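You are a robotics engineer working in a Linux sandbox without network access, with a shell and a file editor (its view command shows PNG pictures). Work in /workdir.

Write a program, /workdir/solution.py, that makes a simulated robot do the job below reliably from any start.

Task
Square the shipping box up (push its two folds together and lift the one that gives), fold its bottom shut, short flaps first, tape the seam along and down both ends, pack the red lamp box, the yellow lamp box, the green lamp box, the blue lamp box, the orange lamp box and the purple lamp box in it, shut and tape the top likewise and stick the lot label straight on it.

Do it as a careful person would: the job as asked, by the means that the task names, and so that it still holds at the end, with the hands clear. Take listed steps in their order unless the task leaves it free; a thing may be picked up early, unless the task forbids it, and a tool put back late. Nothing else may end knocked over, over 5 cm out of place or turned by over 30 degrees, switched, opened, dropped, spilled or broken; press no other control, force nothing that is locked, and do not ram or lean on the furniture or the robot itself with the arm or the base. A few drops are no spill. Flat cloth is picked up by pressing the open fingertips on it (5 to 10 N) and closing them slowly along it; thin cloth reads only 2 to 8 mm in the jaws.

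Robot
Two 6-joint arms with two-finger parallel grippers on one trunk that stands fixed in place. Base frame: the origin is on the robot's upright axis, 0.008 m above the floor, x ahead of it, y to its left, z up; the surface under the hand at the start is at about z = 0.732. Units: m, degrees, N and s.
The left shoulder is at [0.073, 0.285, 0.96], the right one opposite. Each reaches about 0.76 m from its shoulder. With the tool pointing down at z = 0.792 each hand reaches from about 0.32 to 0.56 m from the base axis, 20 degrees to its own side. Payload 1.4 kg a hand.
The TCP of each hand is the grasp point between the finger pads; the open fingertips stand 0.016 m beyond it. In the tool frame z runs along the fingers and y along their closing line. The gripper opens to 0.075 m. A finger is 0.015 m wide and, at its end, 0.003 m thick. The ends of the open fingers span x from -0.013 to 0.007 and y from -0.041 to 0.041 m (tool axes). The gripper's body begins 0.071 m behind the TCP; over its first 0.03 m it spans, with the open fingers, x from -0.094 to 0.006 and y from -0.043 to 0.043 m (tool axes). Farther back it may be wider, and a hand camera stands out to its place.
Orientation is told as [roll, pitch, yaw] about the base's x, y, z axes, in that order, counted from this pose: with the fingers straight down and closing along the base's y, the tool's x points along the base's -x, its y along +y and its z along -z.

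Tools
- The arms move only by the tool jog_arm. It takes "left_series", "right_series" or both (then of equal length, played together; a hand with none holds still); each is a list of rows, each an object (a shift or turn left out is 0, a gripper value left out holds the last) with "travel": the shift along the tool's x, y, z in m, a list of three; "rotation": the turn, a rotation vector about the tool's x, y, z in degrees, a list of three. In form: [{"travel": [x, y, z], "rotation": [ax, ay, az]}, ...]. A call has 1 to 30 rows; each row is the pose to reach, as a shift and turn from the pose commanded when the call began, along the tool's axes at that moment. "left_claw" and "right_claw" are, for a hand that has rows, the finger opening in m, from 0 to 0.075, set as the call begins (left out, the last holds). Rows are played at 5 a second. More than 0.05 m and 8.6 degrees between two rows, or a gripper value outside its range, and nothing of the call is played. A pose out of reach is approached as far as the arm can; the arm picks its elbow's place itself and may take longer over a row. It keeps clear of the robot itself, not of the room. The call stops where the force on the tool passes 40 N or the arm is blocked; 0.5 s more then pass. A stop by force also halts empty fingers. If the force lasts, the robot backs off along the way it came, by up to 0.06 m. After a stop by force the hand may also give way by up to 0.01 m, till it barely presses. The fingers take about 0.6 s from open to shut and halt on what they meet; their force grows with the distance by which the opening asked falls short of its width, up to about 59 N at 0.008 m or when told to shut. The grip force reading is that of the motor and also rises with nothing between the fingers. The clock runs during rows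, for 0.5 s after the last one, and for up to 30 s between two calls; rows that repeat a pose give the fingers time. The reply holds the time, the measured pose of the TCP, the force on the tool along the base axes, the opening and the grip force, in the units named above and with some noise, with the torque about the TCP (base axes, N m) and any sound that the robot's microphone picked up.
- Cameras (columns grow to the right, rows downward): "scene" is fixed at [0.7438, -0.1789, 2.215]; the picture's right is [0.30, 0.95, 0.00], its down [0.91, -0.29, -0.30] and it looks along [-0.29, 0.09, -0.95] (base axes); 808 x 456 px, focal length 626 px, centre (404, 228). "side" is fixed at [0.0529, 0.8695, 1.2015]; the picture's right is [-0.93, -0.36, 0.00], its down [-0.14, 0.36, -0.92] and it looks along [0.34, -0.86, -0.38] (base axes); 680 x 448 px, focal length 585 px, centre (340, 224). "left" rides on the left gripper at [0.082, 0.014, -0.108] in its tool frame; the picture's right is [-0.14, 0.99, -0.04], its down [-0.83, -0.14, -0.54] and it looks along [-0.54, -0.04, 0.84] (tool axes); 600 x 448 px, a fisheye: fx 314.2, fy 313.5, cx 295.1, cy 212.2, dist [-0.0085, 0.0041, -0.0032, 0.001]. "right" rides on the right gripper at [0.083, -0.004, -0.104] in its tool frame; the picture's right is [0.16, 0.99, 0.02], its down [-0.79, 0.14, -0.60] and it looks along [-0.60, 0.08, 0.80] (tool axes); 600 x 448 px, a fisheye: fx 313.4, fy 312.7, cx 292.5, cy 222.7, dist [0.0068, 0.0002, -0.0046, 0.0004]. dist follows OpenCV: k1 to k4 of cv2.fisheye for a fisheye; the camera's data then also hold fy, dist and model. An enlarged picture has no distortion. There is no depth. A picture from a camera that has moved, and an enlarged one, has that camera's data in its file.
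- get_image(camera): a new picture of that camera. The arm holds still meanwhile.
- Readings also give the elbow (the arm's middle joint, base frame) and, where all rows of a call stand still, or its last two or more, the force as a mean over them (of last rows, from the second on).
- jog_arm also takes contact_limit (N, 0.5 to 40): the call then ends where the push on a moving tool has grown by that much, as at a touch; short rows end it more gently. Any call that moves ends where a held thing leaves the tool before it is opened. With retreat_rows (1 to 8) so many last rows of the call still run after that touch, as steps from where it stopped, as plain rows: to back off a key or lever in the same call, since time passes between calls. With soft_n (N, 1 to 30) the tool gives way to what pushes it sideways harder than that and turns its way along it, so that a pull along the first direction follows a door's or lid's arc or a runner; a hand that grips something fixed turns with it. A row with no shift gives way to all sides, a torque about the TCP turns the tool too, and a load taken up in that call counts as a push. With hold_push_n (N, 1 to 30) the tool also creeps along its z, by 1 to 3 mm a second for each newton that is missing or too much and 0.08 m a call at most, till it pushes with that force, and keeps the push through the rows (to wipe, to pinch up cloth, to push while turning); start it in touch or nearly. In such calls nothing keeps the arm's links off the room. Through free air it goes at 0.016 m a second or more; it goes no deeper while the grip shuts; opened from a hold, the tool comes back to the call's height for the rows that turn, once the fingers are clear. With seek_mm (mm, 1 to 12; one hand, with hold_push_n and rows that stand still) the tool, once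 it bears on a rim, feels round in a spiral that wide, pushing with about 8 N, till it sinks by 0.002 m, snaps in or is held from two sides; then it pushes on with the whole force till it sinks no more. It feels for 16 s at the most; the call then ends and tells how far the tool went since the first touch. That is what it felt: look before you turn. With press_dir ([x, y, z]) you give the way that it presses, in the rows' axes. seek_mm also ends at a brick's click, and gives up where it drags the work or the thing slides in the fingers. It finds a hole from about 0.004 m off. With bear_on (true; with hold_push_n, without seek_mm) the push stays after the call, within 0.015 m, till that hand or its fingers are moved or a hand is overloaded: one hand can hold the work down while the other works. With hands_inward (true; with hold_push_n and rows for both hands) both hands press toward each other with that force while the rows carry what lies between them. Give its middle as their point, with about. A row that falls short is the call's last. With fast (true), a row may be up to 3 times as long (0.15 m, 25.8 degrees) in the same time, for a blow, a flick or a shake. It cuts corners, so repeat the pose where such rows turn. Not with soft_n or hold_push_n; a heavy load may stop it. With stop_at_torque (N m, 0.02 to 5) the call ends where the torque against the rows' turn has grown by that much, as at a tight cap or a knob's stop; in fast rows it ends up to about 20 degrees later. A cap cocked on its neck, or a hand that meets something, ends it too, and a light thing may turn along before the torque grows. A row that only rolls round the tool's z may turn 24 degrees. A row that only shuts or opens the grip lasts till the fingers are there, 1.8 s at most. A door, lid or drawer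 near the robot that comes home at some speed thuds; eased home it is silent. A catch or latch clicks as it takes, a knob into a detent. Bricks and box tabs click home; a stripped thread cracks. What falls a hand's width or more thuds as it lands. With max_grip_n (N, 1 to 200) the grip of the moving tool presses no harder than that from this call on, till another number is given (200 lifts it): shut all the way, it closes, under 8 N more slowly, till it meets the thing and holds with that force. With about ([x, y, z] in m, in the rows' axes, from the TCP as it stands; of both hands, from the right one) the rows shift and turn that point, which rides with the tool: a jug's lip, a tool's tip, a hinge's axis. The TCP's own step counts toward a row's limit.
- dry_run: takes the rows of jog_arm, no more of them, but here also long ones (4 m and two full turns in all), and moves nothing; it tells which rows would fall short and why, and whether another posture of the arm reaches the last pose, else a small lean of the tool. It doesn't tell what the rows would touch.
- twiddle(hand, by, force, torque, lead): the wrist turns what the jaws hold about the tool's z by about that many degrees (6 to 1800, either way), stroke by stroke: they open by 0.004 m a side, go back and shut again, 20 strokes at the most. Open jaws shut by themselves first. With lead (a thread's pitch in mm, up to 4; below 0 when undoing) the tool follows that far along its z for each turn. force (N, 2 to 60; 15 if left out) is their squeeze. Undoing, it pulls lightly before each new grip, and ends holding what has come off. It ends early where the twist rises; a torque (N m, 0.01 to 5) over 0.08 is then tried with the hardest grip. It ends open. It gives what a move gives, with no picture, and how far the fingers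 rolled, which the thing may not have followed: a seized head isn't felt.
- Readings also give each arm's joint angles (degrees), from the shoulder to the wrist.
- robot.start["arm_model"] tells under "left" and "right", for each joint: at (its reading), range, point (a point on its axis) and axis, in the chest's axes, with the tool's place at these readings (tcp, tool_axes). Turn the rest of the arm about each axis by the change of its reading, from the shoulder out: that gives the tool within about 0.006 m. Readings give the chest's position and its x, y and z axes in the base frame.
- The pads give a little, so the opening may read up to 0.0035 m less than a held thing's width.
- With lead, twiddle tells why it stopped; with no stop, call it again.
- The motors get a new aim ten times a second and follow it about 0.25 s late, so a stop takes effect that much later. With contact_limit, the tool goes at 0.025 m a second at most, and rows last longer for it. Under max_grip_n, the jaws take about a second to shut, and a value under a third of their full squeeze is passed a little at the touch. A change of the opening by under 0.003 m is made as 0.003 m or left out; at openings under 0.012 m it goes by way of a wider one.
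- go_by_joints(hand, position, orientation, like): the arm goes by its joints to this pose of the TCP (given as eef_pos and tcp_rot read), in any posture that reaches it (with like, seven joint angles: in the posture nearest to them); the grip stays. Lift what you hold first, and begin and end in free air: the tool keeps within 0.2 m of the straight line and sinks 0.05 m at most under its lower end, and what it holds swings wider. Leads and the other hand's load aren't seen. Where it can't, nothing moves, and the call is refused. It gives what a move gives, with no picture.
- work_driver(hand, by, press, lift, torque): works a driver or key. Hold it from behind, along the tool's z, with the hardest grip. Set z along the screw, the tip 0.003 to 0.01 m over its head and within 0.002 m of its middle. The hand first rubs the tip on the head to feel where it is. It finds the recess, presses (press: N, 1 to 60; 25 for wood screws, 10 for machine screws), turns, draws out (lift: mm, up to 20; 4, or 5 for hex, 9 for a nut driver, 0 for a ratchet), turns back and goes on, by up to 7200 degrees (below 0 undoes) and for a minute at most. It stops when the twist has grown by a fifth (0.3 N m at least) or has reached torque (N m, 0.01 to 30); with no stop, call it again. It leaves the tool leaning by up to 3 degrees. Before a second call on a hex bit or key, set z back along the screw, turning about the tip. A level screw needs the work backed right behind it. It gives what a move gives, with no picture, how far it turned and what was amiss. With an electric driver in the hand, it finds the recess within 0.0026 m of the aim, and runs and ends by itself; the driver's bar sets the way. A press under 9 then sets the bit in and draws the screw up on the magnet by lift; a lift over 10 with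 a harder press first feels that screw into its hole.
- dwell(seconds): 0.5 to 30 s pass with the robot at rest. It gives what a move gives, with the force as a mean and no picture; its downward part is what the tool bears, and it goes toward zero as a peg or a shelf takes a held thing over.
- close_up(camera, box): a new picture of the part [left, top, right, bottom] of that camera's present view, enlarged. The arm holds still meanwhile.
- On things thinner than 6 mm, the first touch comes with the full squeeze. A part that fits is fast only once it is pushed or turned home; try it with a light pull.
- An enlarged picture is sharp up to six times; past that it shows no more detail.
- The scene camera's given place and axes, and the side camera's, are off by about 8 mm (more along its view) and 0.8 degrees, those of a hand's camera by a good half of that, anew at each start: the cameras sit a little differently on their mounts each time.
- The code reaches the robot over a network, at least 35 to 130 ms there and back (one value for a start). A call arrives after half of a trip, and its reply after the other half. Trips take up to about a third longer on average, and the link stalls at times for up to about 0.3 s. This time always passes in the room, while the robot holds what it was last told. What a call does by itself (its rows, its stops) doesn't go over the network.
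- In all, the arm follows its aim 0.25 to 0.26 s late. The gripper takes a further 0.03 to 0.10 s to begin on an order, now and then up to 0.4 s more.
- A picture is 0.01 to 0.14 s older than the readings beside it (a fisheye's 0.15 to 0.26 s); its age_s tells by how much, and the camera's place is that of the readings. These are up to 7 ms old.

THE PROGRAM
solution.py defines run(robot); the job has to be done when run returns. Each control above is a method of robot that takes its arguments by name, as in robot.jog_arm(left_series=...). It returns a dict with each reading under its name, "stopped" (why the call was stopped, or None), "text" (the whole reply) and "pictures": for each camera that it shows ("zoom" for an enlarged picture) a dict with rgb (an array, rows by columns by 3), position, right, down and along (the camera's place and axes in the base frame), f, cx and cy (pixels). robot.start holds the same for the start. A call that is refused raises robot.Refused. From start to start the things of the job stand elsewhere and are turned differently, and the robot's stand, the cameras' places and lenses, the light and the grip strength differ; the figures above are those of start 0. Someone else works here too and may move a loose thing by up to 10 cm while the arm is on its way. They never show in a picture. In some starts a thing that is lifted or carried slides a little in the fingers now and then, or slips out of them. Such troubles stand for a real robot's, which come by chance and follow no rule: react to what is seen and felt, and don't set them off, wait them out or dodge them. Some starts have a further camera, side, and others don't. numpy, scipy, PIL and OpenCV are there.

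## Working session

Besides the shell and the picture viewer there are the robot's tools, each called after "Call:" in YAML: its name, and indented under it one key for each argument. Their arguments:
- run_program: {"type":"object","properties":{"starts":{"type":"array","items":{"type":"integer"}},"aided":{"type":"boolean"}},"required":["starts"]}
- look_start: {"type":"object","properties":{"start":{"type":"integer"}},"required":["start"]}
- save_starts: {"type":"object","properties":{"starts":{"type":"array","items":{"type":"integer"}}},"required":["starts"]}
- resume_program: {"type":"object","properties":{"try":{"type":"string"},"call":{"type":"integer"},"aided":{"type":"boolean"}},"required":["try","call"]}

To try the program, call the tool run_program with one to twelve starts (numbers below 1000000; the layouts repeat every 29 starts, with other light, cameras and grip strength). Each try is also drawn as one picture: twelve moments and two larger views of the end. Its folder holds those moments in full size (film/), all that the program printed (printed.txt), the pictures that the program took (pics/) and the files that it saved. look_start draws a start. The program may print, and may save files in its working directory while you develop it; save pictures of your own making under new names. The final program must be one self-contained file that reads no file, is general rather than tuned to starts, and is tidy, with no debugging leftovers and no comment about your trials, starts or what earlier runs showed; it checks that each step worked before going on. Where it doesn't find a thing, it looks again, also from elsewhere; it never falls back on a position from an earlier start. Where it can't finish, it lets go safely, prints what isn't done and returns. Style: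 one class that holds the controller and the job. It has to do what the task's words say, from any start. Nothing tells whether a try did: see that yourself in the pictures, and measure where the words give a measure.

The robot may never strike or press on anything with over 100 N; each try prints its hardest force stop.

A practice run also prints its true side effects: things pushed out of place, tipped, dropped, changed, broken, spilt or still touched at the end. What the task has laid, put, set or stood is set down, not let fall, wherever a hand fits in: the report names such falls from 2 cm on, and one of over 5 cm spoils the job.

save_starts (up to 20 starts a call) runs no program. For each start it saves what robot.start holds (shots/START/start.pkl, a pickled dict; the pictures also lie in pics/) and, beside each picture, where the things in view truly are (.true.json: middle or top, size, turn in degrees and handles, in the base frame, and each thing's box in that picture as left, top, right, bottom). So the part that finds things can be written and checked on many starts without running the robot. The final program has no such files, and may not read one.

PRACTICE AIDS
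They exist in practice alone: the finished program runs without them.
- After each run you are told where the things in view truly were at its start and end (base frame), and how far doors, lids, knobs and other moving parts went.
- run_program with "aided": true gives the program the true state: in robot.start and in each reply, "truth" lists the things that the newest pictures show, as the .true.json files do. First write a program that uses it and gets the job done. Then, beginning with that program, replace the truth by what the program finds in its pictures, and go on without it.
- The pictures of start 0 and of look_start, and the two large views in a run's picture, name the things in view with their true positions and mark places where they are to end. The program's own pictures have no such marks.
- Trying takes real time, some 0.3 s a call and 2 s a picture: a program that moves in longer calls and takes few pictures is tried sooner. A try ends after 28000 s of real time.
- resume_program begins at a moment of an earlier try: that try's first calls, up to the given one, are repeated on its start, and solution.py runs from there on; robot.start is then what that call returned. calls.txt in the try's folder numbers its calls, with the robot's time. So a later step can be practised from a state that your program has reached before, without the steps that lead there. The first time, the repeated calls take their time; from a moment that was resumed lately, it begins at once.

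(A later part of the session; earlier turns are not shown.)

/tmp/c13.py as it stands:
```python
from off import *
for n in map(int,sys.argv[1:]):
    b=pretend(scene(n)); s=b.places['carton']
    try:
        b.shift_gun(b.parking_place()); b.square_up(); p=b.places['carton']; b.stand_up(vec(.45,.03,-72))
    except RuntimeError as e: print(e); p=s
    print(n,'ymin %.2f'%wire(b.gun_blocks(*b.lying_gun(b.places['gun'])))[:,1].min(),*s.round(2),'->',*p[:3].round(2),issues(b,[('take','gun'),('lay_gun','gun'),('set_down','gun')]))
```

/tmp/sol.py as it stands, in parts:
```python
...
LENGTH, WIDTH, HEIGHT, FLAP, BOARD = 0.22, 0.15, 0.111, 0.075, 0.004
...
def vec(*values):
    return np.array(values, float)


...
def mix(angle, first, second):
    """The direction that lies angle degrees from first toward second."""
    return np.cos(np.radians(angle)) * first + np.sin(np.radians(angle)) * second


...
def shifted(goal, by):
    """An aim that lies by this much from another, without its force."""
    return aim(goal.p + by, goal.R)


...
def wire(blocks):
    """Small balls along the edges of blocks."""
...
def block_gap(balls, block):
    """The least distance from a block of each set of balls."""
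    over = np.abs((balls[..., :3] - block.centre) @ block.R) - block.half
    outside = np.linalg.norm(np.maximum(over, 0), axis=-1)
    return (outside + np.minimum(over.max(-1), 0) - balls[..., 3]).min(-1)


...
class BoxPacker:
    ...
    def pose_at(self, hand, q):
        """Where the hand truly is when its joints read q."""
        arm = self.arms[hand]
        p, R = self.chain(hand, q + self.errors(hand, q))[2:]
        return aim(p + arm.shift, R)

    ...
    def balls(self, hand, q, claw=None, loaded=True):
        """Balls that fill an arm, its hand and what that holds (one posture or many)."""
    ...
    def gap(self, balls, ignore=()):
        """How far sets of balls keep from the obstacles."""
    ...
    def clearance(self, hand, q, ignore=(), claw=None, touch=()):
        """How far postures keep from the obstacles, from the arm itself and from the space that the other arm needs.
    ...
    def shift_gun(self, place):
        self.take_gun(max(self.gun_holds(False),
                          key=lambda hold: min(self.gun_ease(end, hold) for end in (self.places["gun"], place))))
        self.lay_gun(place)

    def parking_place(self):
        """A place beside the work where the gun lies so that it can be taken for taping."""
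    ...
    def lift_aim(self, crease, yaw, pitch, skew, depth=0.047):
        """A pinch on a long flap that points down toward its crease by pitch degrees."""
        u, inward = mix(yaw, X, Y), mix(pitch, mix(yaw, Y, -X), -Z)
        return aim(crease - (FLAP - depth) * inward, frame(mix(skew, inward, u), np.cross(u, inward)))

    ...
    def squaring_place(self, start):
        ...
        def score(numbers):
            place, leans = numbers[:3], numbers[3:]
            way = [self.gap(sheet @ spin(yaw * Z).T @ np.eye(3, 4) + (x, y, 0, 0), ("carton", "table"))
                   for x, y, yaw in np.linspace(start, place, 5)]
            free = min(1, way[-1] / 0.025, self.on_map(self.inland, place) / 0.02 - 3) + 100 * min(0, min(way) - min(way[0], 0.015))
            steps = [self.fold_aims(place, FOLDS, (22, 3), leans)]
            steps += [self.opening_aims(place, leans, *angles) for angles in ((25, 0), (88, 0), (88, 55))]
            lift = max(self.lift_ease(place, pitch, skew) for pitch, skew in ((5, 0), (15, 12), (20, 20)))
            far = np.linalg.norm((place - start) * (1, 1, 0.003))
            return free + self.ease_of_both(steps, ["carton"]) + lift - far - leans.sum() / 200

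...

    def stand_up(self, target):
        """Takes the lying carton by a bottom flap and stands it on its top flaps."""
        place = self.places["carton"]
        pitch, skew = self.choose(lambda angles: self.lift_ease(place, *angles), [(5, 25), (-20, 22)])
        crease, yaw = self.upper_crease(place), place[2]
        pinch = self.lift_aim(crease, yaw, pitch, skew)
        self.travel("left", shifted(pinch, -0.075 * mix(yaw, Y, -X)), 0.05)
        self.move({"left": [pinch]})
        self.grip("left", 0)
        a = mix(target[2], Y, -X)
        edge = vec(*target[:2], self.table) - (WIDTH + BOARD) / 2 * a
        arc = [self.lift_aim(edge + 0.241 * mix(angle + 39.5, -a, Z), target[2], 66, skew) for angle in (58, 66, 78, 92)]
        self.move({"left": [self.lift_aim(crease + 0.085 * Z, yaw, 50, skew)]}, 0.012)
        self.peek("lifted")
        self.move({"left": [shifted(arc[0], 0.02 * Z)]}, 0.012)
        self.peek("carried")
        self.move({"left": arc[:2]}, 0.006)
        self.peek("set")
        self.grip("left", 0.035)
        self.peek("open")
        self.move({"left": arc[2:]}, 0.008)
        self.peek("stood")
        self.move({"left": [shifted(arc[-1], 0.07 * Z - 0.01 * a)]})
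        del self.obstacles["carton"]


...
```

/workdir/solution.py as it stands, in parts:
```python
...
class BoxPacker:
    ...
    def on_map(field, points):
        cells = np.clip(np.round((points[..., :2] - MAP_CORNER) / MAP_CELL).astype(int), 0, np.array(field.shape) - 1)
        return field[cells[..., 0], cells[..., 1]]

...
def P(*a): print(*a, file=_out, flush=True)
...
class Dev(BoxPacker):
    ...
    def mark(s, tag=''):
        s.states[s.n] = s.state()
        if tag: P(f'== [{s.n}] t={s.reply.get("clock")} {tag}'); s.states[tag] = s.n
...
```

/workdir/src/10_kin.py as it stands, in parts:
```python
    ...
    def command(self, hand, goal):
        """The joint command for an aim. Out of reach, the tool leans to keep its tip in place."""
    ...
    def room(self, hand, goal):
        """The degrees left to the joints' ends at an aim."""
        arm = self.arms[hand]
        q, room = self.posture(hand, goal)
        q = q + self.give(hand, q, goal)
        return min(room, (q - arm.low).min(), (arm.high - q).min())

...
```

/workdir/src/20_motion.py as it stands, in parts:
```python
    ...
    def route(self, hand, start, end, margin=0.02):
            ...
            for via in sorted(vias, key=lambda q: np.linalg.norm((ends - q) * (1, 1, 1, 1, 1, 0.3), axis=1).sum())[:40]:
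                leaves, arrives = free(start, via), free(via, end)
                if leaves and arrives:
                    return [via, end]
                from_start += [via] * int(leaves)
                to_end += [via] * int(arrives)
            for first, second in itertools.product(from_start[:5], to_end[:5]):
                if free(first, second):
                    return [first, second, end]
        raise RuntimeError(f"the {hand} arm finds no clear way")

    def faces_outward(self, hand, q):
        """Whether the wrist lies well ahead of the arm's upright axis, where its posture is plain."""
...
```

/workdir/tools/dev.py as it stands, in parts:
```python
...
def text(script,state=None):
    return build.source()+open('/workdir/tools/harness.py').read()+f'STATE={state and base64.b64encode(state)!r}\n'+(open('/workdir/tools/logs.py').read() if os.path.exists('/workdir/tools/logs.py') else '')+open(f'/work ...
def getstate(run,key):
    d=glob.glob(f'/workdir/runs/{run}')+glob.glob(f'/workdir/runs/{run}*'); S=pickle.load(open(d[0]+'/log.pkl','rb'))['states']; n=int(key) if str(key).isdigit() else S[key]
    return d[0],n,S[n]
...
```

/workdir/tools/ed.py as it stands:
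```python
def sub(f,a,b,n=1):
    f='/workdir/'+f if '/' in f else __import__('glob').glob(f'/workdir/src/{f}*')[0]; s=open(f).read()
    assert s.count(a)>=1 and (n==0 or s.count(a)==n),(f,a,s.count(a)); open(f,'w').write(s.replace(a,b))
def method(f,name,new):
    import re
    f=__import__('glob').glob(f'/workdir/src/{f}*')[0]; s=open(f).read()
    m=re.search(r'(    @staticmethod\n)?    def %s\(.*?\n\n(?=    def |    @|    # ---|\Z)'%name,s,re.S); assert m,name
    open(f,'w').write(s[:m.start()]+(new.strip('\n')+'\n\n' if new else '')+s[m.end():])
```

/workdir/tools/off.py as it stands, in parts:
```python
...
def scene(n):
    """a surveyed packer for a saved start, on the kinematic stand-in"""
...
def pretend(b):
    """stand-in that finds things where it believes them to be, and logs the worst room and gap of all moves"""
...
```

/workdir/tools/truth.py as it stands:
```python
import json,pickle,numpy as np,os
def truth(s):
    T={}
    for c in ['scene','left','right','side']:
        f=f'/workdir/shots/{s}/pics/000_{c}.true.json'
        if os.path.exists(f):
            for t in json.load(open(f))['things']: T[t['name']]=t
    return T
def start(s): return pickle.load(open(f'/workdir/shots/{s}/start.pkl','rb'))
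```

```bash
cd /workdir && cat tools/harness.py tools/dry2.py; cat exp/e12.py exp/e13.py; ls runs | tail -8; cat dev/d3.py
```

```text
# ======================================================================= dev harness
import pickle, base64, zlib, traceback, time
np.set_printoptions(precision=4, suppress=True, linewidth=190)
_out = open('out.txt', 'w')
def P(*a): print(*a, file=_out, flush=True)
def _pack(o):
    if isinstance(o, Aim): return ('__Aim', tuple(o))
    if isinstance(o, Block): return ('__Block', tuple(o))
    if isinstance(o, SimpleNamespace): return ('__NS', _pack(vars(o)))
    if isinstance(o, dict): return {k: _pack(v) for k, v in o.items()}
    if isinstance(o, (list, tuple)): return type(o)(_pack(v) for v in o)
    return o
def _unpack(o):
    if isinstance(o, tuple) and len(o) == 2 and isinstance(o[0], str) and o[0].startswith('__'):
        return Aim(*o[1]) if o[0] == '__Aim' else Block(*o[1]) if o[0] == '__Block' else SimpleNamespace(**_unpack(o[1]))
    if isinstance(o, dict): return {k: _unpack(v) for k, v in o.items()}
    if isinstance(o, (list, tuple)): return type(o)(_unpack(v) for v in o)
    return o
class Halt(BaseException): pass
class Dev(BoxPacker):
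    def __init__(s, robot, state=None):
        s.views = []; s.states = {}; s.truth = {t['name']: t for t in robot.start.get('truth', [])}; s.fresh = {}; s.n = 0
        if state: s.__dict__.update(_unpack(state)); s.robot = robot
        else: BoxPacker.__init__(s, robot)
        for l in s.lenses.values():
            if 'shape' in l: l['rgb'] = np.zeros(l['shape'], np.uint8)
    def state(s):
        d = {k: v for k, v in vars(s).items() if k not in ('robot', 'views', 'states') and not callable(v)}
        d['reply'] = {k: v for k, v in s.reply.items() if k not in ('pictures', 'truth')}
        d['lenses'] = {c: dict({k: v for k, v in l.items() if k != 'rgb'}, shape=l['rgb'].shape) for c, l in s.lenses.items()}
        return zlib.compress(pickle.dumps(_pack(d)))
    def mark(s, tag=''):
        s.states[s.n] = s.state()
        if tag: P(f'== [{s.n}] t={s.reply.get("clock")} {tag}'); s.states[tag] = s.n
    def call(s, tool, **k):
        s.n += 1
        try: r = BoxPacker.call(s, tool, **k)
        except s.robot.Refused as e: P(f'[{s.n}] REFUSED', tool, str(e)[:150]); raise
        if 'truth' in r: s.fresh = {t['name']: t for t in r['truth']}; s.truth.update(s.fresh)
        for l in r['text'].split('\n'):
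            if any(w in l for w in ('stopped', 'out of reach', 'leant')) or ('heard' in l and l.strip('heard: rip,')): P(f'[{s.n}] !!', l[:170])
        return r
    def look(s, *a, **k):
        v = BoxPacker.look(s, *a, **k); v.n = s.n
        s.views.append(_pack(SimpleNamespace(**{k: x for k, x in vars(v).items() if k != 'rgb'}, truth=s.fresh))); s.mark()
        return v
    def command(s, hand, goal):
        q = BoxPacker.command(s, hand, goal); r = s.room(hand, goal)
        if r < getattr(s, 'worst', (0,))[0]: s.worst = (round(r, 1), hand, s.posture(hand, goal)[0].round())
        return q
    def move(s, *a, **k):
        s.worst = (0,); BoxPacker.move(s, *a, **k); s.mark()
        if s.worst[0] < -2: P(f'[{s.n}] reach', *s.worst)
    def travel(s, *a, **k):
        s.worst = (0,); BoxPacker.travel(s, *a, **k); s.mark()
        if s.worst[0] < -2: P(f'[{s.n}] reach (travel)', *s.worst)
    def short(s, tag=''):
        t = s.fresh; b = t.get('shipping box', {})
        P(f'  [{s.n}] {tag} T:', b.get('centre'), b.get('yaw'), b.get('tilt'), 'in', t.get('shipping box inside', {}).get('top'), 'th', [v['now'] for k, v in t.items() if 'wall' in k][:2],
          ' '.join(k[13] + k.split()[3][0] + '=' + str(int(v['now'])) for k, v in sorted(t.items()) if 'flap' in k))
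    def peek(s, tag='', at=None, size=0.16, camera='side'):
        at = vec(0.44, 0.03, 0.85) if at is None else at
        s.look(camera if camera in s.lenses else 'scene', corners(Block(at, np.eye(3), np.full(3, size)))); s.short(tag)
    def dump(s): pickle.dump(dict(views=s.views, states=s.states), open('log.pkl', 'wb'))
def run(robot):
    s = Dev(robot, STATE and pickle.loads(zlib.decompress(base64.b64decode(STATE))))
    try: main(s)
    except BaseException: P('ABORT', traceback.format_exc()[-900:])
    s.mark('end'); s.dump()
"""dry2.py start: runs solution.py against a kinematic stand-in that always shows the start pictures"""
import sys,os,runpy,numpy as np; sys.path[:0]=['/workdir/tools','/workdir/exp']
from lib0 import rv,rpy,torpy,Arm,V,tov; import truth as T
class Fake:
    class Refused(Exception): pass
    def __init__(s,S):
        s.S=S; s.A={h:Arm(S['arm_model'][h]) for h in('left','right')}; s.t=0
        s.pose={h:(V(*S[h+'_eef_pos']),rpy(*S[h+'_tcp_rot'])) for h in s.A}; s.w={h:.075 for h in s.A}; s.start=s.rep()
    def rep(s):
        r=dict(s.S); r['stopped']=None; r['text']=''; r['clock']=round(s.t)
        for h in s.A: r[h+'_eef_pos']=s.pose[h][0]; r[h+'_tcp_rot']=torpy(s.pose[h][1]); r[h+'_gripper_width']=s.w[h]
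        r['pictures']=dict(s.S['pictures'],zoom=s.S['pictures']['scene']); return r
    def jog_arm(s,**k):
        for h in s.A:
            s.w[h]=k.get(h+'_claw',s.w[h]); p,R=s.pose[h]
            for x in k.get(h+'_series',[]):
                n=(p+R@x['travel'],R@rv(x['rotation'])); assert np.linalg.norm(n[0]-s.pose[h][0])<.05 and np.linalg.norm(tov(n[1]@s.pose[h][1].T))<8.6; s.pose[h]=n
        s.t+=0.6+0.2*max(len(k.get(h+'_series',[])) for h in s.A); return s.rep()
    def go_by_joints(s,hand,position,orientation,like=None): s.pose[hand]=(V(*position),rpy(*orientation)); return s.rep()
    def __getattr__(s,n): return lambda **k:s.rep()
if __name__=='__main__':
    os.makedirs('/tmp/dry',exist_ok=True); os.chdir('/tmp/dry'); runpy.run_path('/workdir/solution.py')['run'](Fake(T.start(int(sys.argv[1])))); print(open('out.txt').read())
def run(robot):
    b=Bot(robot); T=0.733
    L=V(0.4657,0.175,0.7294); u=unit(V(0.4815,-0.1902,0.7294)-L); a=np.cross(Z,u)
    def ori(tilt,lean,u=u): return rv(u*lean)@rv(np.cross(Z,u)*tilt)@frame(-Z,-u)
    def hold(L,Rr,tl,tr,f,lean,down=3):
        d=unit(Rr-L); return b.push('left',*tip(L,ori(-tl,lean[0])),f*d-down*Z,L),b.push('right',*tip(Rr,ori(tr,lean[1])),-f*d,Rr)
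    def play(W,**k): b.move(left=[w[0] for w in W],right=[w[1] for w in W],**k); D=np.linalg.norm(tp(b,'left')-tp(b,'right')); P(b.n,round(D,4),tp(b,'left'),tp(b,'right'),b.r['left_ft_force'],b.r['right_ft_force']); return D
    def look(): b.zoom('side',V(0.44,0.03,0.87),0.4); short(b)
    H=L+0.223*u+0.003*Z
    def W(th,ph): return hold(H+0.222*cs(180-ph,u,Z)-0.003*Z,H+0.149*cs(th,u,Z),np.interp(ph,[0,15,40,55],[28,40,40,45]),np.interp(th,[25,90],[15,45])+np.interp(ph,[40,60],[0,5]),np.interp(th,[25,60],[6,3]),(np.interp(ph,[0,45],[8,20]),np.interp(th,[25,90],[15,25])),3 if ph==0 else 0)
    for phs in [(45,50),(55,)]: play([W(88,p) for p in phs],step=0.01,turn=4); look()
    b.call('dwell',seconds=6); look()
    for phs in [(50,40,30,20,10,0)]: play([W(88,p) for p in phs],step=0.01,turn=4); look()
    b.move(left=tip(L-0.02*u+0.03*Z,ori(-28,8)),right=tip(H+0.15*Z+0.06*u,ori(45,25)),step=0.01); look()
    b.call('dwell',seconds=6); look()
    b.save()
def run(robot):
    b=Bot(robot); T=0.733
    yaw=-88; u=cs(yaw,X,Y); a=np.cross(Z,u); K=V(0.472,0.0565,0.888)-0.0555*a   # crease of the upper flap
    def hand(K,yaw,pitch,back=0.028,skew=12,side=0.0):
        u=cs(yaw,X,Y); a=np.cross(Z,u); d=cs(-pitch,a,Z)
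        return tip(K-back*d+side*u,frame(cs(skew,d,u),np.cross(u,d)))
    def look(): b.zoom('side',V(0.44,0.03,0.87),0.4); short(b)
    l,r=b.cmd['left'],b.cmd['right']
    b.move(left=[(l[0]+V(0,0.03,0.2),l[1])],right=[(V(0.33,-0.3,0.95),rpy(0,-10,0))],claw={'left':0.05})
    b.move(left=jway(b,'left',*hand(K+0.08*Z,yaw,25,0.1)))
    b.move(left=[hand(K-0.075*a,yaw,15)]); look()
    b.move(left=[hand(K,yaw,15)],step=0.015); look()
    b.grip('left',0); look()
    yaw2=-55; a2=np.cross(Z,cs(yaw2,X,Y)); E=V(0.42,0.03,T)-0.075*a2
    def Kof(phi): return E+0.239*cs(phi+38.9,-a2,Z)
    b.move(left=[hand(K+0.07*Z,yaw,55),hand(Kof(48)+0.03*Z,yaw2,95)],step=0.012,turn=6); look()
    b.move(left=[hand(Kof(p),yaw2,np.interp(p,[55,90],[95,90])) for p in(60,70)],step=0.01,turn=5); look(); b.move(left=[hand(Kof(p),yaw2,90) for p in(80,90)],step=0.01,turn=5); look()
    b.grip('left',0.04); b.move(left=[hand(Kof(90),yaw2,90,0.11)]); look()
    b.save()
075_start3
075_start34
075_start5
076_start0
076_start12
076_start24
076_start8
077_start0
def main(s):
    for h in HANDS:
        P(h,s.feel_table(h),s.pose(h).p); s.stand_back(h)
```

View /workdir/start0/pics/000_scene.png

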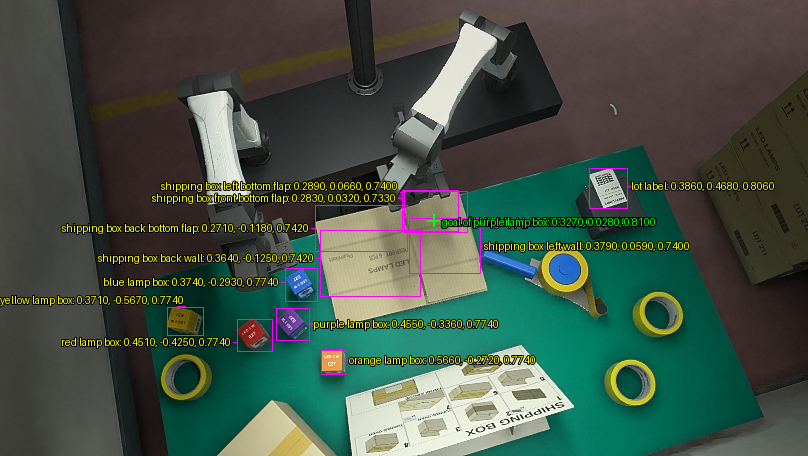

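```bash
cd /workdir && cat > /tmp/c14.py <<'E'
from off import *
for n in map(int,sys.argv[1:]):
    b=pretend(scene(n)); rt=b.route
    def route(hand,start,end,*a):
        try: return rt(hand,start,end,*a)
        except RuntimeError:
            print(n,hand,start.round(),end.round(),b.clearance(hand,np.array([start,end])),[f.name for f in traceback.extract_stack() if f.filename=='/tmp/sol.py'])
            q=np.linspace(start,end,12); B=b.balls(hand,q)
            print(b.clearance(hand,q)); print(b.pose_at(hand,q).p[:,2]-b.table)
            for k,bl in b.obstacles.items():
                g=np.min([block_gap(B[:,2:],x) for x in bl],0)
                if g.min()<.03: print(k,g)
            print('clutter',b.gap(B[:,2:],list(b.obstacles)))
            raise
    b.route=route
    try: p=b.parking_place(); print(b.places['gun'],p); b.shift_gun(p)
    except RuntimeError as e: print(e)
E
./py /tmp/c14.py 0 1 7 2>&1 | cut -c1-200
```

```text
[ 0.5173  0.2361 50.6725] [  0.5056   0.5736 -44.5493]
0 left [ 13.  41.  86.  38. 112.  62.] [-37.  64.  46.  66.  68. -81.] [0.043  0.0207] ['shift_gun', 'lay_gun', 'travel', 'travel']
[ 0.043   0.038   0.033   0.0198  0.008  -0.002  -0.0039 -0.0061 -0.0096 -0.0042  0.003   0.0207]
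[0.0653 0.0627 0.061  0.0599 0.0591 0.0581 0.0568 0.0553 0.0535 0.0518 0.0503 0.0496]
label [0.1193 0.1129 0.098  0.0945 0.0946 0.0513 0.0079 0.0039 0.0088 0.047  0.0764 0.0812]
feeder [ 0.0589  0.0534  0.0369  0.0328  0.0383  0.014  -0.0039 -0.0061 -0.0096 -0.0042  0.0208  0.0207]
table [ 0.0549  0.0516  0.0345  0.0198  0.008   0.0005 -0.0022 -0.0001  0.0063  0.0162  0.0283  0.041 ]
clutter [ 0.043  0.038  0.033  0.023  0.012 -0.002 -0.002 -0.002 -0.002 -0.002  0.003  0.023]
the left arm finds no clear way
[ 0.5714  0.2627 33.    ] [  0.5285   0.5756 -40.8004]
1 left [ 13.  37. 100.   2. 122.  37.] [-42.  66.  47.  60.  47. -80.] [0.0553 0.021 ] ['shift_gun', 'lay_gun', 'travel', 'travel']
[ 0.0553  0.034   0.0228 -0.0045 -0.0264 -0.0407 -0.0464 -0.0434 -0.0321 -0.0134 -0.0006  0.021 ]
[0.0809 0.0688 0.059  0.0512 0.0452 0.0408 0.038  0.0368 0.0374 0.0401 0.0451 0.0527]
label [0.1362 0.1289 0.126  0.0985 0.0519 0.0102 0.0032 0.0028 0.0368 0.059  0.0805 0.0795]
feeder [ 0.0778  0.0677  0.0653  0.0562  0.0151 -0.0064 -0.0116 -0.0134 -0.0114  0.0106  0.0223  0.021 ]
table [ 0.0675  0.0554  0.0228 -0.0045 -0.0264 -0.0407 -0.0464 -0.0434 -0.0321 -0.0134  0.0114  0.0407]
clutter [ 0.0553  0.034   0.023   0.012  -0.002  -0.002  -0.002  -0.002  -0.002  -0.002  -0.0006  0.023 ]
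the left arm finds no clear way
[ 0.4553  0.2859 23.016 ] [  0.4956   0.5873 -31.0959]
7 left [  5.  22. 116.  17. 101.  27.] [-38.  58.  56.  58.  70. -68.] [0.0192 0.0205] ['shift_gun', 'lay_gun', 'travel', 'travel']
[ 0.0192  0.0087 -0.0094 -0.0061  0.0069 -0.0092 -0.0107 -0.0105 -0.0124 -0.0059  0.008   0.0205]
[0.0647 0.0643 0.0639 0.0633 0.0625 0.0614 0.0601 0.0584 0.0564 0.0542 0.0519 0.0495]
label [ 0.0657  0.0506  0.0491  0.0497  0.0402  0.0018 -0.0014 -0.0015  0.0139  0.0441  0.0701  0.0761]
feeder [ 0.0192  0.0087 -0.0094 -0.0061  0.0069 -0.0092 -0.0107 -0.0105 -0.0124 -0.0059  0.0118  0.0205]
table [0.0555 0.0557 0.0536 0.0457 0.0394 0.0341 0.0307 0.0293 0.0299 0.0322 0.036  0.0409]
clutter [ 0.0802  0.072   0.0706  0.0738  0.065   0.044   0.023   0.012   0.003  -0.002   0.008   0.023 ]
the left arm finds no clear way
```

```bash
cd /workdir && cat > /tmp/c15.py <<'E'
from off import *
for n in map(int,sys.argv[1:]):
    b=pretend(scene(n)); rt=b.route
    def route(hand,start,end,*a):
        try: return rt(hand,start,end,*a)
        except RuntimeError:
            ends=np.array([start,end]); tips=b.pose_at(hand,ends).p
            for lift in (.05,.1,.16):
                raised = [b.command(hand, shifted(b.pose_at(hand, q), (tips[:, 2].max() + lift - tip[2]) * Z)) for q, tip in zip(ends, tips)]
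                print(lift,np.round(raised))
                for s,e in ((start,raised[0]),raised,(raised[1],end)): print((1000*b.clearance(hand,np.linspace(s,e,12))).round())
            raise
    b.route=route
    try: p=b.parking_place(); print(b.places['gun'],p); b.shift_gun(p)
    except RuntimeError as e: print(e)
E
./py /tmp/c15.py 0 1 7 2>&1 | cut -c1-200
```

```text
[ 0.5173  0.2361 50.6725] [  0.5056   0.5736 -44.5493]
0.05 [[ 13.  36.  80.  46. 114.  62.]
 [-37.  63.  30.  80.  66. -81.]]
[43. 43. 45. 47. 50. 54. 59. 65. 70. 75. 75. 76.]
[76. 69. 53. 40. 29. 21. 17. 19. 24. 33. 45. 59.]
[59. 52. 44. 36. 30. 24. 19. 16. 18. 19. 20. 21.]
0.1 [[ 13.  34.  72.  56. 114.  62.]
 [-37.  60.  26.  85.  66. -80.]]
[43. 44. 48. 54. 61. 70. 75. 75. 76. 76. 76. 76.]
[76. 75. 74. 73. 72. 71. 69. 68. 67. 65. 64. 62.]
[62. 62. 62. 61. 59. 46. 34. 24. 16. 18. 19. 21.]
0.16 [[ 13.  35.  58.  70. 114.  62.]
 [-37.  53.  26.  85.  66. -79.]]
[43. 50. 57. 68. 74. 75. 75. 75. 75. 76. 76. 76.]
[76. 75. 75. 74. 73. 72. 71. 70. 70. 69. 68. 67.]
[67. 66. 65. 65. 64. 63. 62. 43. 25. 15. 18. 21.]
the left arm finds no clear way
[ 0.5714  0.2627 33.    ] [  0.5285   0.5756 -40.8004]
0.05 [[ 13.  30.  95.   8. 125.  36.]
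 [-42.  63.  30.  77.  43. -80.]]
[55. 59. 58. 65. 72. 77. 77. 77. 77. 78. 78. 78.]
[78. 77. 55. 27.  6. 12.  9.  8. 13. 29. 52. 60.]
[60. 60. 59. 51. 42. 32. 23. 18. 16. 18. 20. 21.]
0.1 [[ 13.  27.  89.  18. 125.  36.]
 [-42.  60.  26.  80.  43. -78.]]
[55. 58. 66. 75. 77. 77. 78. 78. 78. 79. 79. 79.]
[79. 78. 77. 76. 65. 53. 54. 63. 68. 66. 63. 59.]
[59. 58. 58. 55. 55. 55. 43. 29. 19. 14. 18. 21.]
0.16 [[ 13.  25.  78.  31. 125.  36.]
 [-42.  53.  26.  79.  43. -74.]]
[55. 61. 71. 77. 77. 78. 78. 79. 79. 79. 80. 80.]
[80. 79. 78. 77. 76. 75. 74. 72. 71. 64. 60. 57.]
[57. 51. 48. 48. 48. 48. 48. 51. 31. 17. 18. 21.]
the left arm finds no clear way
[ 0.4553  0.2859 23.016 ] [  0.4956   0.5873 -31.0959]
0.05 [[  5.  16. 109.  25. 103.  26.]
 [-38.  55.  43.  71.  68. -68.]]
[19. 20. 22. 24. 26. 30. 34. 40. 45. 51. 57. 63.]
[63. 57. 57. 60. 63. 64. 58. 55. 54. 55. 57. 59.]
[59. 52. 45. 37. 30. 22. 16. 18. 18. 18. 21. 21.]
0.1 [[  5.  12. 102.  36. 103.  26.]
 [-38.  58.  26.  84.  68. -68.]]
[19. 21. 25. 30. 38. 47. 57. 67. 78. 78. 78. 78.]
[78. 72. 68. 73. 78. 77. 75. 73. 71. 68. 66. 63.]
[63. 63. 63. 63. 60. 47. 35. 23. 14. 18. 18. 21.]
0.16 [[  5.  11.  90.  50. 103.  26.]
 [-38.  51.  26.  83.  68. -67.]]
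[19. 23. 30. 42. 56. 71. 74. 74. 74. 78. 78. 82.]
[82. 76. 75. 76. 80. 78. 77. 75. 74. 72. 70. 68.]
[68. 67. 67. 67. 66. 66. 65. 45. 28. 14. 18. 21.]
the left arm finds no clear way
```

```bash
cd /workdir && cat > /tmp/e.py <<'E'
from ed import *
sub('20','''                    return [first, second, end]
        raise RuntimeError(f"the {hand} arm finds no clear way")''','''                    return [first, second, end]
        if margin > 0.005:
            return self.route(hand, start, end, margin / 2)
        raise RuntimeError(f"the {hand} arm finds no clear way")''')
E
./py /tmp/e.py; cat > /tmp/c16.py <<'E'
from off import *
b=pretend(scene(3)); print(b.arms['left'].low,b.arms['left'].high)
for tx,ty,yaw in ((.45,.03,-72),(.45,.08,-72),(.42,.08,-72),(.48,.08,-72),(.45,.08,-55),(.45,.08,-90)):
  a=mix(yaw,Y,-X); edge=vec(tx,ty,b.table)-(WIDTH+BOARD)/2*a
  print(tx,ty,yaw)
  for pitch in (50,60,70,80):
    print('  ',pitch,[[round(b.room('left',b.lift_aim(edge+.241*mix(ang+39.5,-a,Z),yaw,pitch,sk,d))) for ang,d in ((58,.047),(75,.047),(90,.047),(90,-.01))] for sk in (-15,0,15,30)])
E
./py /tmp/c16.py
```

```text
[-146.5  -86.5   25.5  -86.5    3.5 -116.5] [171.5 116.5 173.5  86.5 176.5 116.5]
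0.45 0.03 -72
   50 [[-28, -21, -19, -24], [16, 25, 33, 23], [42, 50, 58, 48], [64, 68, 66, 68]]
   60 [[-37, -33, -31, -40], [6, 11, 17, 2], [32, 38, 43, 33], [54, 58, 63, 54]]
   70 [[-47, -47, -45, -58], [-6, -15, -19, -27], [23, 25, 28, 15], [44, 46, 50, 39]]
   80 [[-57, -61, -62, -76], [-26, -30, -34, -46], [12, 9, 1, -22], [35, 34, 35, 22]]
0.45 0.08 -72
   50 [[-3, 6, 14, 3], [25, 34, 43, 32], [47, 55, 63, 53], [57, 60, 62, 64]]
   60 [[-11, -11, -14, -23], [16, 22, 28, 17], [37, 42, 48, 38], [55, 60, 64, 55]]
   70 [[-30, -31, -29, -42], [6, 7, 10, -13], [27, 29, 33, 22], [45, 47, 51, 41]]
   80 [[-42, -47, -48, -63], [-6, -18, -21, -35], [17, 16, 16, -12], [35, 35, 37, 24]]
0.42 0.08 -72
   50 [[-3, 7, 17, 5], [23, 34, 44, 32], [45, 55, 64, 53], [53, 55, 56, 58]]
   60 [[-9, -3, 3, -11], [16, 23, 30, 19], [36, 43, 50, 39], [54, 60, 66, 56]]
   70 [[-18, -23, -21, -35], [8, 11, 16, 3], [28, 31, 37, 25], [45, 49, 54, 43]]
   80 [[-35, -38, -38, -54], [-2, -3, -4, -26], [19, 19, 22, 8], [37, 37, 40, 28]]
0.48 0.08 -72
   50 [[-4, 1, -1, -12], [26, 33, 41, 31], [48, 55, 62, 53], [61, 64, 60, 63]]
   60 [[-23, -22, -25, -30], [15, 19, 23, 12], [37, 41, 46, 36], [55, 59, 63, 54]]
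   70 [[-36, -38, -39, -51], [3, -1, -16, -24], [26, 27, 29, 17], [44, 45, 48, 38]]
   80 [[-49, -55, -58, -72], [-20, -27, -33, -45], [13, 9, -12, -23], [33, 31, 31, 18]]
0.45 0.08 -55
   50 [[-47, -35, -24, -38], [-1, 13, 25, 11], [30, 42, 53, 41], [54, 61, 65, 63]]
   60 [[-50, -42, -33, -47], [-6, 4, 14, -2], [25, 33, 42, 30], [49, 56, 64, 53]]
   70 [[-54, -49, -43, -58], [-15, -10, -1, -23], [19, 24, 31, 18], [43, 48, 54, 42]]
   80 [[-59, -58, -55, -71], [-27, -25, -22, -39], [13, 15, 19, 2], [37, 39, 43, 31]]
0.45 0.08 -90
   50 [[25, 32, 39, 30], [43, 50, 56, 48], [57, 55, 52, 54], [49, 50, 47, 49]]
   60 [[14, 17, 20, 11], [30, 34, 38, 29], [44, 47, 51, 42], [54, 52, 49, 50]]
   70 [[1, -2, -15, -23], [17, 18, 19, 6], [30, 31, 33, 22], [41, 42, 44, 34]]
   80 [[-15, -31, -36, -50], [3, -4, -19, -31], [17, 14, 11, -16], [28, 26, 25, 11]]
```

```bash
cd /workdir && cat > /tmp/e.py <<'E'
from ed import *
sub('55','((5, 0), (15, 12), (20, 20))','((5, 12), (15, 15), (20, 20))')
sub('55','[(5, 25), (-20, 22)]','[(5, 25), (12, 22)]')
sub('55','def stand_up(self, target):','def stand_up(self):')
sub('55','''        place = self.places["carton"]
        pitch, skew = self.choose''','''        place, target = self.places["carton"], self.work_place()
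        pitch, skew = self.choose''')
sub('55','''    def stand_up(self):''','''    def work_place(self):
        xs = np.arange(0.42, 0.5, 0.005)
        y = min(0.06, wire(self.obstacles["gun"])[:, 1].min() - 0.16)
        inland = self.on_map(self.inland, np.c_[xs, np.full(len(xs), y)])
        return vec(xs[np.argmax(np.minimum(inland, 0.1))], y, -72, 90)

    def stand_up(self):''')
E
./py /tmp/e.py; cat > src/90_job.py <<'E'
    # ------------------------------------------------------------------ the job

    def steps(self):
        return [("find the things", self.survey),
                ("lay the tape gun ready", lambda: self.shift_gun(self.parking_place())),
                ("square the box up", self.square_up),
                ("stand it on its head", self.stand_up)]

E
cat > dev/d4.py <<'E'
def main(s):
    s.done=getattr(s,'done',0)
    for i,(what,step) in list(enumerate(s.steps()))[s.done:UNTIL]:
        t=time.process_time(); step(); s.done=i+1; s.mark(f's{i+1}'); P('   done:',what,'cpu',round(time.process_time()-t))
E
cat > tools/go.py <<'E'
"""go.py UNTIL [run key]: dev build that does the job's steps up to UNTIL"""
import sys; import dev
st=None
if len(sys.argv)>2: d,n,st=dev.getstate(*sys.argv[2:4]); print(d,n)
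open('/workdir/solution.py','w').write(dev.text('d4',st)+f'\nUNTIL={sys.argv[1]}\n')
E
cat tools/logs.py; cat tools/build.py; ./py tools/go.py 4; ./py /tmp/c13.py 0 3 8 | cut -c1-200
```

```text
import glob
def source(): return ''.join(open(f).read() for f in sorted(glob.glob('/workdir/src/*.py')))
def load():
    import types,sys
    m=types.ModuleType('sol'); open('/tmp/sol.py','w').write(source()); exec(compile(source(),'/tmp/sol.py','exec'),m.__dict__); sys.modules['sol']=m; return m
if __name__=='__main__': open('/workdir/solution.py','w').write(source())cat: tools/logs.py: No such file or directory
Traceback (most recent call last):
  File "/tmp/c13.py", line 5, in <module>
    b.shift_gun(b.parking_place()); b.square_up(); p=b.places['carton']; b.stand_up(vec(.45,.03,-72))
                                                                         ~~~~~~~~~~^^^^^^^^^^^^^^^^^^
TypeError: BoxPacker.stand_up() takes 1 positional argument but 2 were given
```

```bash
cd /workdir && sed -i 's/b.stand_up(vec(.45,.03,-72))/b.stand_up()/' /tmp/c13.py && ./py /tmp/c13.py 0 3 8 | cut -c1-200; ./py tools/go.py 4
```

```text
0 ymin 0.41 0.38 0.02 -95.0 -> 0.41 0.05 -88.0 stand_up/l/robot:3
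3 ymin 0.30 0.47 0.07 -88.0 -> 0.48 0.07 -86.66 
8 ymin 0.30 0.37 0.03 -80.0 -> 0.4 0.09 -80.57 
```

Call:
run_program:
  starts: [0,8]
  aided: true

```text
start 0: the program ran to its end; ended at 278 s after 144 calls; force stops 0; side effects: none; picture: runs/078_start0/film.png
truly, at the start (base frame, m): shipping box middle [0.376, 0.024, 0.733], turned -95.0 degrees; red lamp box middle [0.451, -0.425, 0.774], turned 109.0 degrees; shipping box inside top [0.327, 0.028, 0.81], turned -95.0 degrees; yellow lamp box middle [0.371, -0.567, 0.774], turned -118.0 degrees; green lamp box middle [0.291, -0.366, 0.774], turned -100.0 degrees; blue lamp box middle [0.374, -0.293, 0.774], turned -75.0 degrees; orange lamp box middle [0.566, -0.272, 0.774], turned 73.0 degrees; purple lamp box middle [0.455, -0.336, 0.774], turned -155.0 degrees; lot label middle [0.386, 0.468, 0.806], turned -91.0 degrees; shipping box front bottom flap middle [0.283, 0.032, 0.733], turned to 0.0 degrees (shut 90.0, open 0.0); shipping box left bottom flap middle [0.289, 0.066, 0.74], turned to 0.0 degrees (shut 90.0, open 0.0); shipping box back bottom flap middle [0.271, -0.118, 0.742], turned to 0.0 degrees (shut 90.0, open 0.0); shipping box left wall middle [0.379, 0.059, 0.74], turned to 2.0 degrees (shut 90.0, open 0.0); shipping box back wall middle [0.364, -0.125, 0.742], turned to 178.0 degrees (shut 90.0, open 0.0); shipping box right bottom flap middle [0.272, -0.153, 0.736], turned to -0.0 degrees (shut 90.0, open 0.0); shipping box right wall middle [0.361, -0.16, 0.736], turned to 2.0 degrees (shut 90.0, open 0.0)
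truly, at the end (base frame, m): shipping box middle [0.38, 0.082, 0.733], turned -85.0 degrees; red lamp box middle [0.451, -0.425, 0.774], turned 109.0 degrees; shipping box inside top [0.331, 0.077, 0.81], turned -85.0 degrees; yellow lamp box middle [0.371, -0.567, 0.774], turned -118.0 degrees; green lamp box middle [0.291, -0.366, 0.774], turned -100.0 degrees; blue lamp box middle [0.374, -0.293, 0.774], turned -75.0 degrees; orange lamp box middle [0.566, -0.272, 0.774], turned 73.0 degrees; purple lamp box middle [0.455, -0.336, 0.774], turned -155.0 degrees; lot label middle [0.386, 0.468, 0.806], turned -91.0 degrees; shipping box back bottom flap middle [0.299, -0.062, 0.801], turned to -0.0 degrees (shut 90.0, open 0.0); shipping box back wall middle [0.392, -0.053, 0.801], turned to 154.9 degrees (shut 90.0, open 0.0); shipping box left bottom flap middle [0.287, 0.116, 0.769], turned to -0.3 degrees (shut 90.0, open 0.0); shipping box left wall middle [0.376, 0.125, 0.769], turned to 25.1 degrees (shut 90.0, open 0.0); shipping box back top flap middle [0.486, -0.045, 0.801], turned to 0.1 degrees (shut 90.0, open 0.0); shipping box right bottom flap middle [0.307, -0.104, 0.765], turned to -0.2 degrees (shut 90.0, open 0.0); shipping box right wall middle [0.396, -0.096, 0.765], turned to 25.1 degrees (shut 90.0, open 0.0)
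truly, parts that move: shipping box front bottom flap turns from 90 (shut) to 0 (open) degrees: 0 at the start, 0 to 1.2 on the way, 1 at the end; shipping box left bottom flap turns from 90 (shut) to 0 (open) degrees: 0 at the start, -0.3 to 0 on the way, -0.3 at the end; shipping box back bottom flap turns from 90 (shut) to 0 (open) degrees: 0 at the start, 0 to 0 on the way, -0 at the end; shipping box left wall turns from 90 (shut) to 0 (open) degrees: 2 at the start, 2 to 70.7 on the way, 25.1 at the end; shipping box back wall turns from 90 (shut) to 0 (open) degrees: 178 at the start, 109.3 to 178 on the way, 154.9 at the end; shipping box right bottom flap turns from 90 (shut) to 0 (open) degrees: -0 at the start, -0.2 to -0 on the way, -0.2 at the end; shipping box right wall turns from 90 (shut) to 0 (open) degrees: 2 at the start, 2 to 25.1 on the way, 25.1 at the end; shipping box back top flap turns from 90 (shut) to 0 (open) degrees: 0 at the start, 0 to 0.1 on the way, 0.1 at the end

start 8: the program ran to its end; ended at 258 s after 135 calls; force stops 0; side effects: none; picture: runs/078_start8/film.png
truly, at the start (base frame, m): shipping box middle [0.373, 0.03, 0.749], turned -80.0 degrees; red lamp box middle [0.353, -0.513, 0.789], turned -118.0 degrees; shipping box inside top [0.325, 0.021, 0.826], turned -80.0 degrees; yellow lamp box middle [0.393, -0.33, 0.789], turned 113.0 degrees; green lamp box middle [0.431, -0.46, 0.789], turned 86.0 degrees; blue lamp box middle [0.522, -0.24, 0.789], turned 10.0 degrees; orange lamp box middle [0.321, -0.31, 0.789], turned -175.0 degrees; purple lamp box middle [0.564, -0.349, 0.789], turned 174.0 degrees; lot label middle [0.443, 0.488, 0.822], turned -97.0 degrees; shipping box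 left bottom flap middle [0.279, 0.049, 0.755], turned to 0.0 degrees (shut 90.0, open 0.0); shipping box front bottom flap middle [0.281, 0.014, 0.749], turned to 0.0 degrees (shut 90.0, open 0.0); shipping box left wall middle [0.368, 0.064, 0.755], turned to 2.0 degrees (shut 90.0, open 0.0); shipping box back bottom flap middle [0.306, -0.134, 0.758], turned to 0.0 degrees (shut 90.0, open 0.0); shipping box back wall middle [0.399, -0.118, 0.758], turned to 178.0 degrees (shut 90.0, open 0.0); shipping box left top flap middle [0.456, 0.08, 0.755], turned to 0.0 degrees (shut 90.0, open 0.0); shipping box front top flap middle [0.466, 0.046, 0.749], turned to 0.0 degrees (shut 90.0, open 0.0)
truly, at the end (base frame, m): shipping box middle [0.351, 0.102, 0.749], turned -72.0 degrees; red lamp box middle [0.353, -0.513, 0.789], turned -118.0 degrees; shipping box inside top [0.304, 0.087, 0.826], turned -72.0 degrees; yellow lamp box middle [0.393, -0.33, 0.789], turned 113.0 degrees; green lamp box middle [0.431, -0.46, 0.789], turned 86.0 degrees; blue lamp box middle [0.522, -0.24, 0.789], turned 10.0 degrees; orange lamp box middle [0.321, -0.31, 0.789], turned -175.0 degrees; purple lamp box middle [0.564, -0.349, 0.789], turned 174.0 degrees; lot label middle [0.443, 0.488, 0.822], turned -97.0 degrees; shipping box left wall middle [0.34, 0.136, 0.755], turned to 2.0 degrees (shut 90.0, open 0.0); shipping box left top flap middle [0.425, 0.164, 0.755], turned to 0.3 degrees (shut 90.0, open 0.0); shipping box front top flap middle [0.44, 0.131, 0.749], turned to 0.0 degrees (shut 90.0, open 0.0); shipping box left bottom flap middle [0.254, 0.108, 0.755], turned to 0.0 degrees (shut 90.0, open 0.0); shipping box front bottom flap middle [0.261, 0.073,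 0.749], turned to 0.0 degrees (shut 90.0, open 0.0); shipping box back bottom flap middle [0.308, -0.069, 0.758], turned to 0.0 degrees (shut 90.0, open 0.0); shipping box back wall middle [0.397, -0.04, 0.758], turned to 178.0 degrees (shut 90.0, open 0.0)
truly, parts that move: shipping box left bottom flap turns from 90 (shut) to 0 (open) degrees: 0 at the start, 0 to 0 on the way, 0 at the end; shipping box front bottom flap turns from 90 (shut) to 0 (open) degrees: 0 at the start, 0 to 0 on the way, 0 at the end; shipping box left wall turns from 90 (shut) to 0 (open) degrees: 2 at the start, 2 to 2 on the way, 2 at the end; shipping box back bottom flap turns from 90 (shut) to 0 (open) degrees: 0 at the start, 0 to 0 on the way, 0 at the end; shipping box back wall turns from 90 (shut) to 0 (open) degrees: 178 at the start, 178 to 178 on the way, 178 at the end; shipping box left top flap turns from 90 (shut) to 0 (open) degrees: 0 at the start, 0 to 0.4 on the way, 0.3 at the end; shipping box front top flap turns from 90 (shut) to 0 (open) degrees: 0 at the start, 0 to 0 on the way, 0 at the end; shipping box back top flap turns from 90 (shut) to 0 (open) degrees: 0 at the start, 0 to 0 on the way, 0 at the end
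```

```bash
cd /workdir && for r in 078_start0 078_start8; do cat runs/$r/out.txt | cut -c1-200; done
```

```text
== [75] t=114.2 s1
   done: find the things cpu 16
[82] reach (travel) -27.4 left [-39.  65.  14. 101.  59. -81.]
== [87] t=146.0 s2
   done: lay the tape gun ready cpu 12
6 0.37041669261154525 0.3679973601477767 [0.4077 0.1613 0.7362] [ 0.429  -0.2028  0.7858]
9 0.3679973601477767 0.36611989092017233 [0.4076 0.1607 0.7365] [ 0.4281 -0.2015  0.7857]
12 0.36611989092017233 0.36408355189387426 [0.4075 0.1598 0.7372] [ 0.4282 -0.2005  0.7859]
15 0.36408355189387426 0.362561918994498 [0.4076 0.1592 0.7378] [ 0.4282 -0.1994  0.7869]
18 0.362561918994498 0.3607499319892087 [0.4075 0.1587 0.7376] [ 0.4276 -0.1982  0.7866]
21 0.3607499319892087 0.3589455600257024 [0.4074 0.1581 0.7378] [ 0.4271 -0.1969  0.7867]
24 0.3589455600257024 0.3566842332577123 [0.4073 0.1567 0.7384] [ 0.4271 -0.1961  0.7872]
27 0.3566842332577123 0.3553169209973573 [0.4079 0.1562 0.739 ] [ 0.4264 -0.1952  0.7878]
30 0.3553169209973573 0.34529974139770714 [0.4083 0.1529 0.7394] [ 0.4258 -0.1876  0.7941]
ABORT Traceback (most recent call last):
  File "solution.py", line 1316, in run
    try: main(s)
         ~~~~^^^
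  File "solution.py", line 1323, in main
    t=time.process_time(); step(); s.done=i+1; s.mark(f's{i+1}'); P('   done:',what,'cpu',round(time.process_time()-t))
                           ~~~~^^
  File "solution.py", line 1205, in square_up
    self.locate("carton", "left")
    ~~~~~~~~~~~^^^^^^^^^^^^^^^^^^
  File "solution.py", line 940, in locate
    raise RuntimeError(f"the {name}{' lamp box' * (name in HUES)} isn't to be seen")
RuntimeError: the carton isn't to be seen

== [144] t=278.0 end
== [75] t=112.2 s1
   done: find the things cpu 16
== [87] t=140.8 s2
   done: lay the tape gun ready cpu 10
6 0.3345209024990652 0.2875557234996337 [0.3888 0.1859 0.7559] [ 0.4231 -0.0958  0.8024]
ABORT Traceback (most recent call last):
  File "solution.py", line 1316, in run
    try: main(s)
         ~~~~^^^
  File "solution.py", line 1323, in main
    t=time.process_time(); step(); s.done=i+1; s.mark(f's{i+1}'); P('   done:',what,'cpu',round(time.process_time()-t))
                           ~~~~^^
  File "solution.py", line 1205, in square_up
    self.locate("carton", "left")
    ~~~~~~~~~~~^^^^^^^^^^^^^^^^^^
  File "solution.py", line 940, in locate
    raise RuntimeError(f"the {name}{' lamp box' * (name in HUES)} isn't to be seen")
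RuntimeError: the carton isn't to be seen

== [135] t=257.8 end
```

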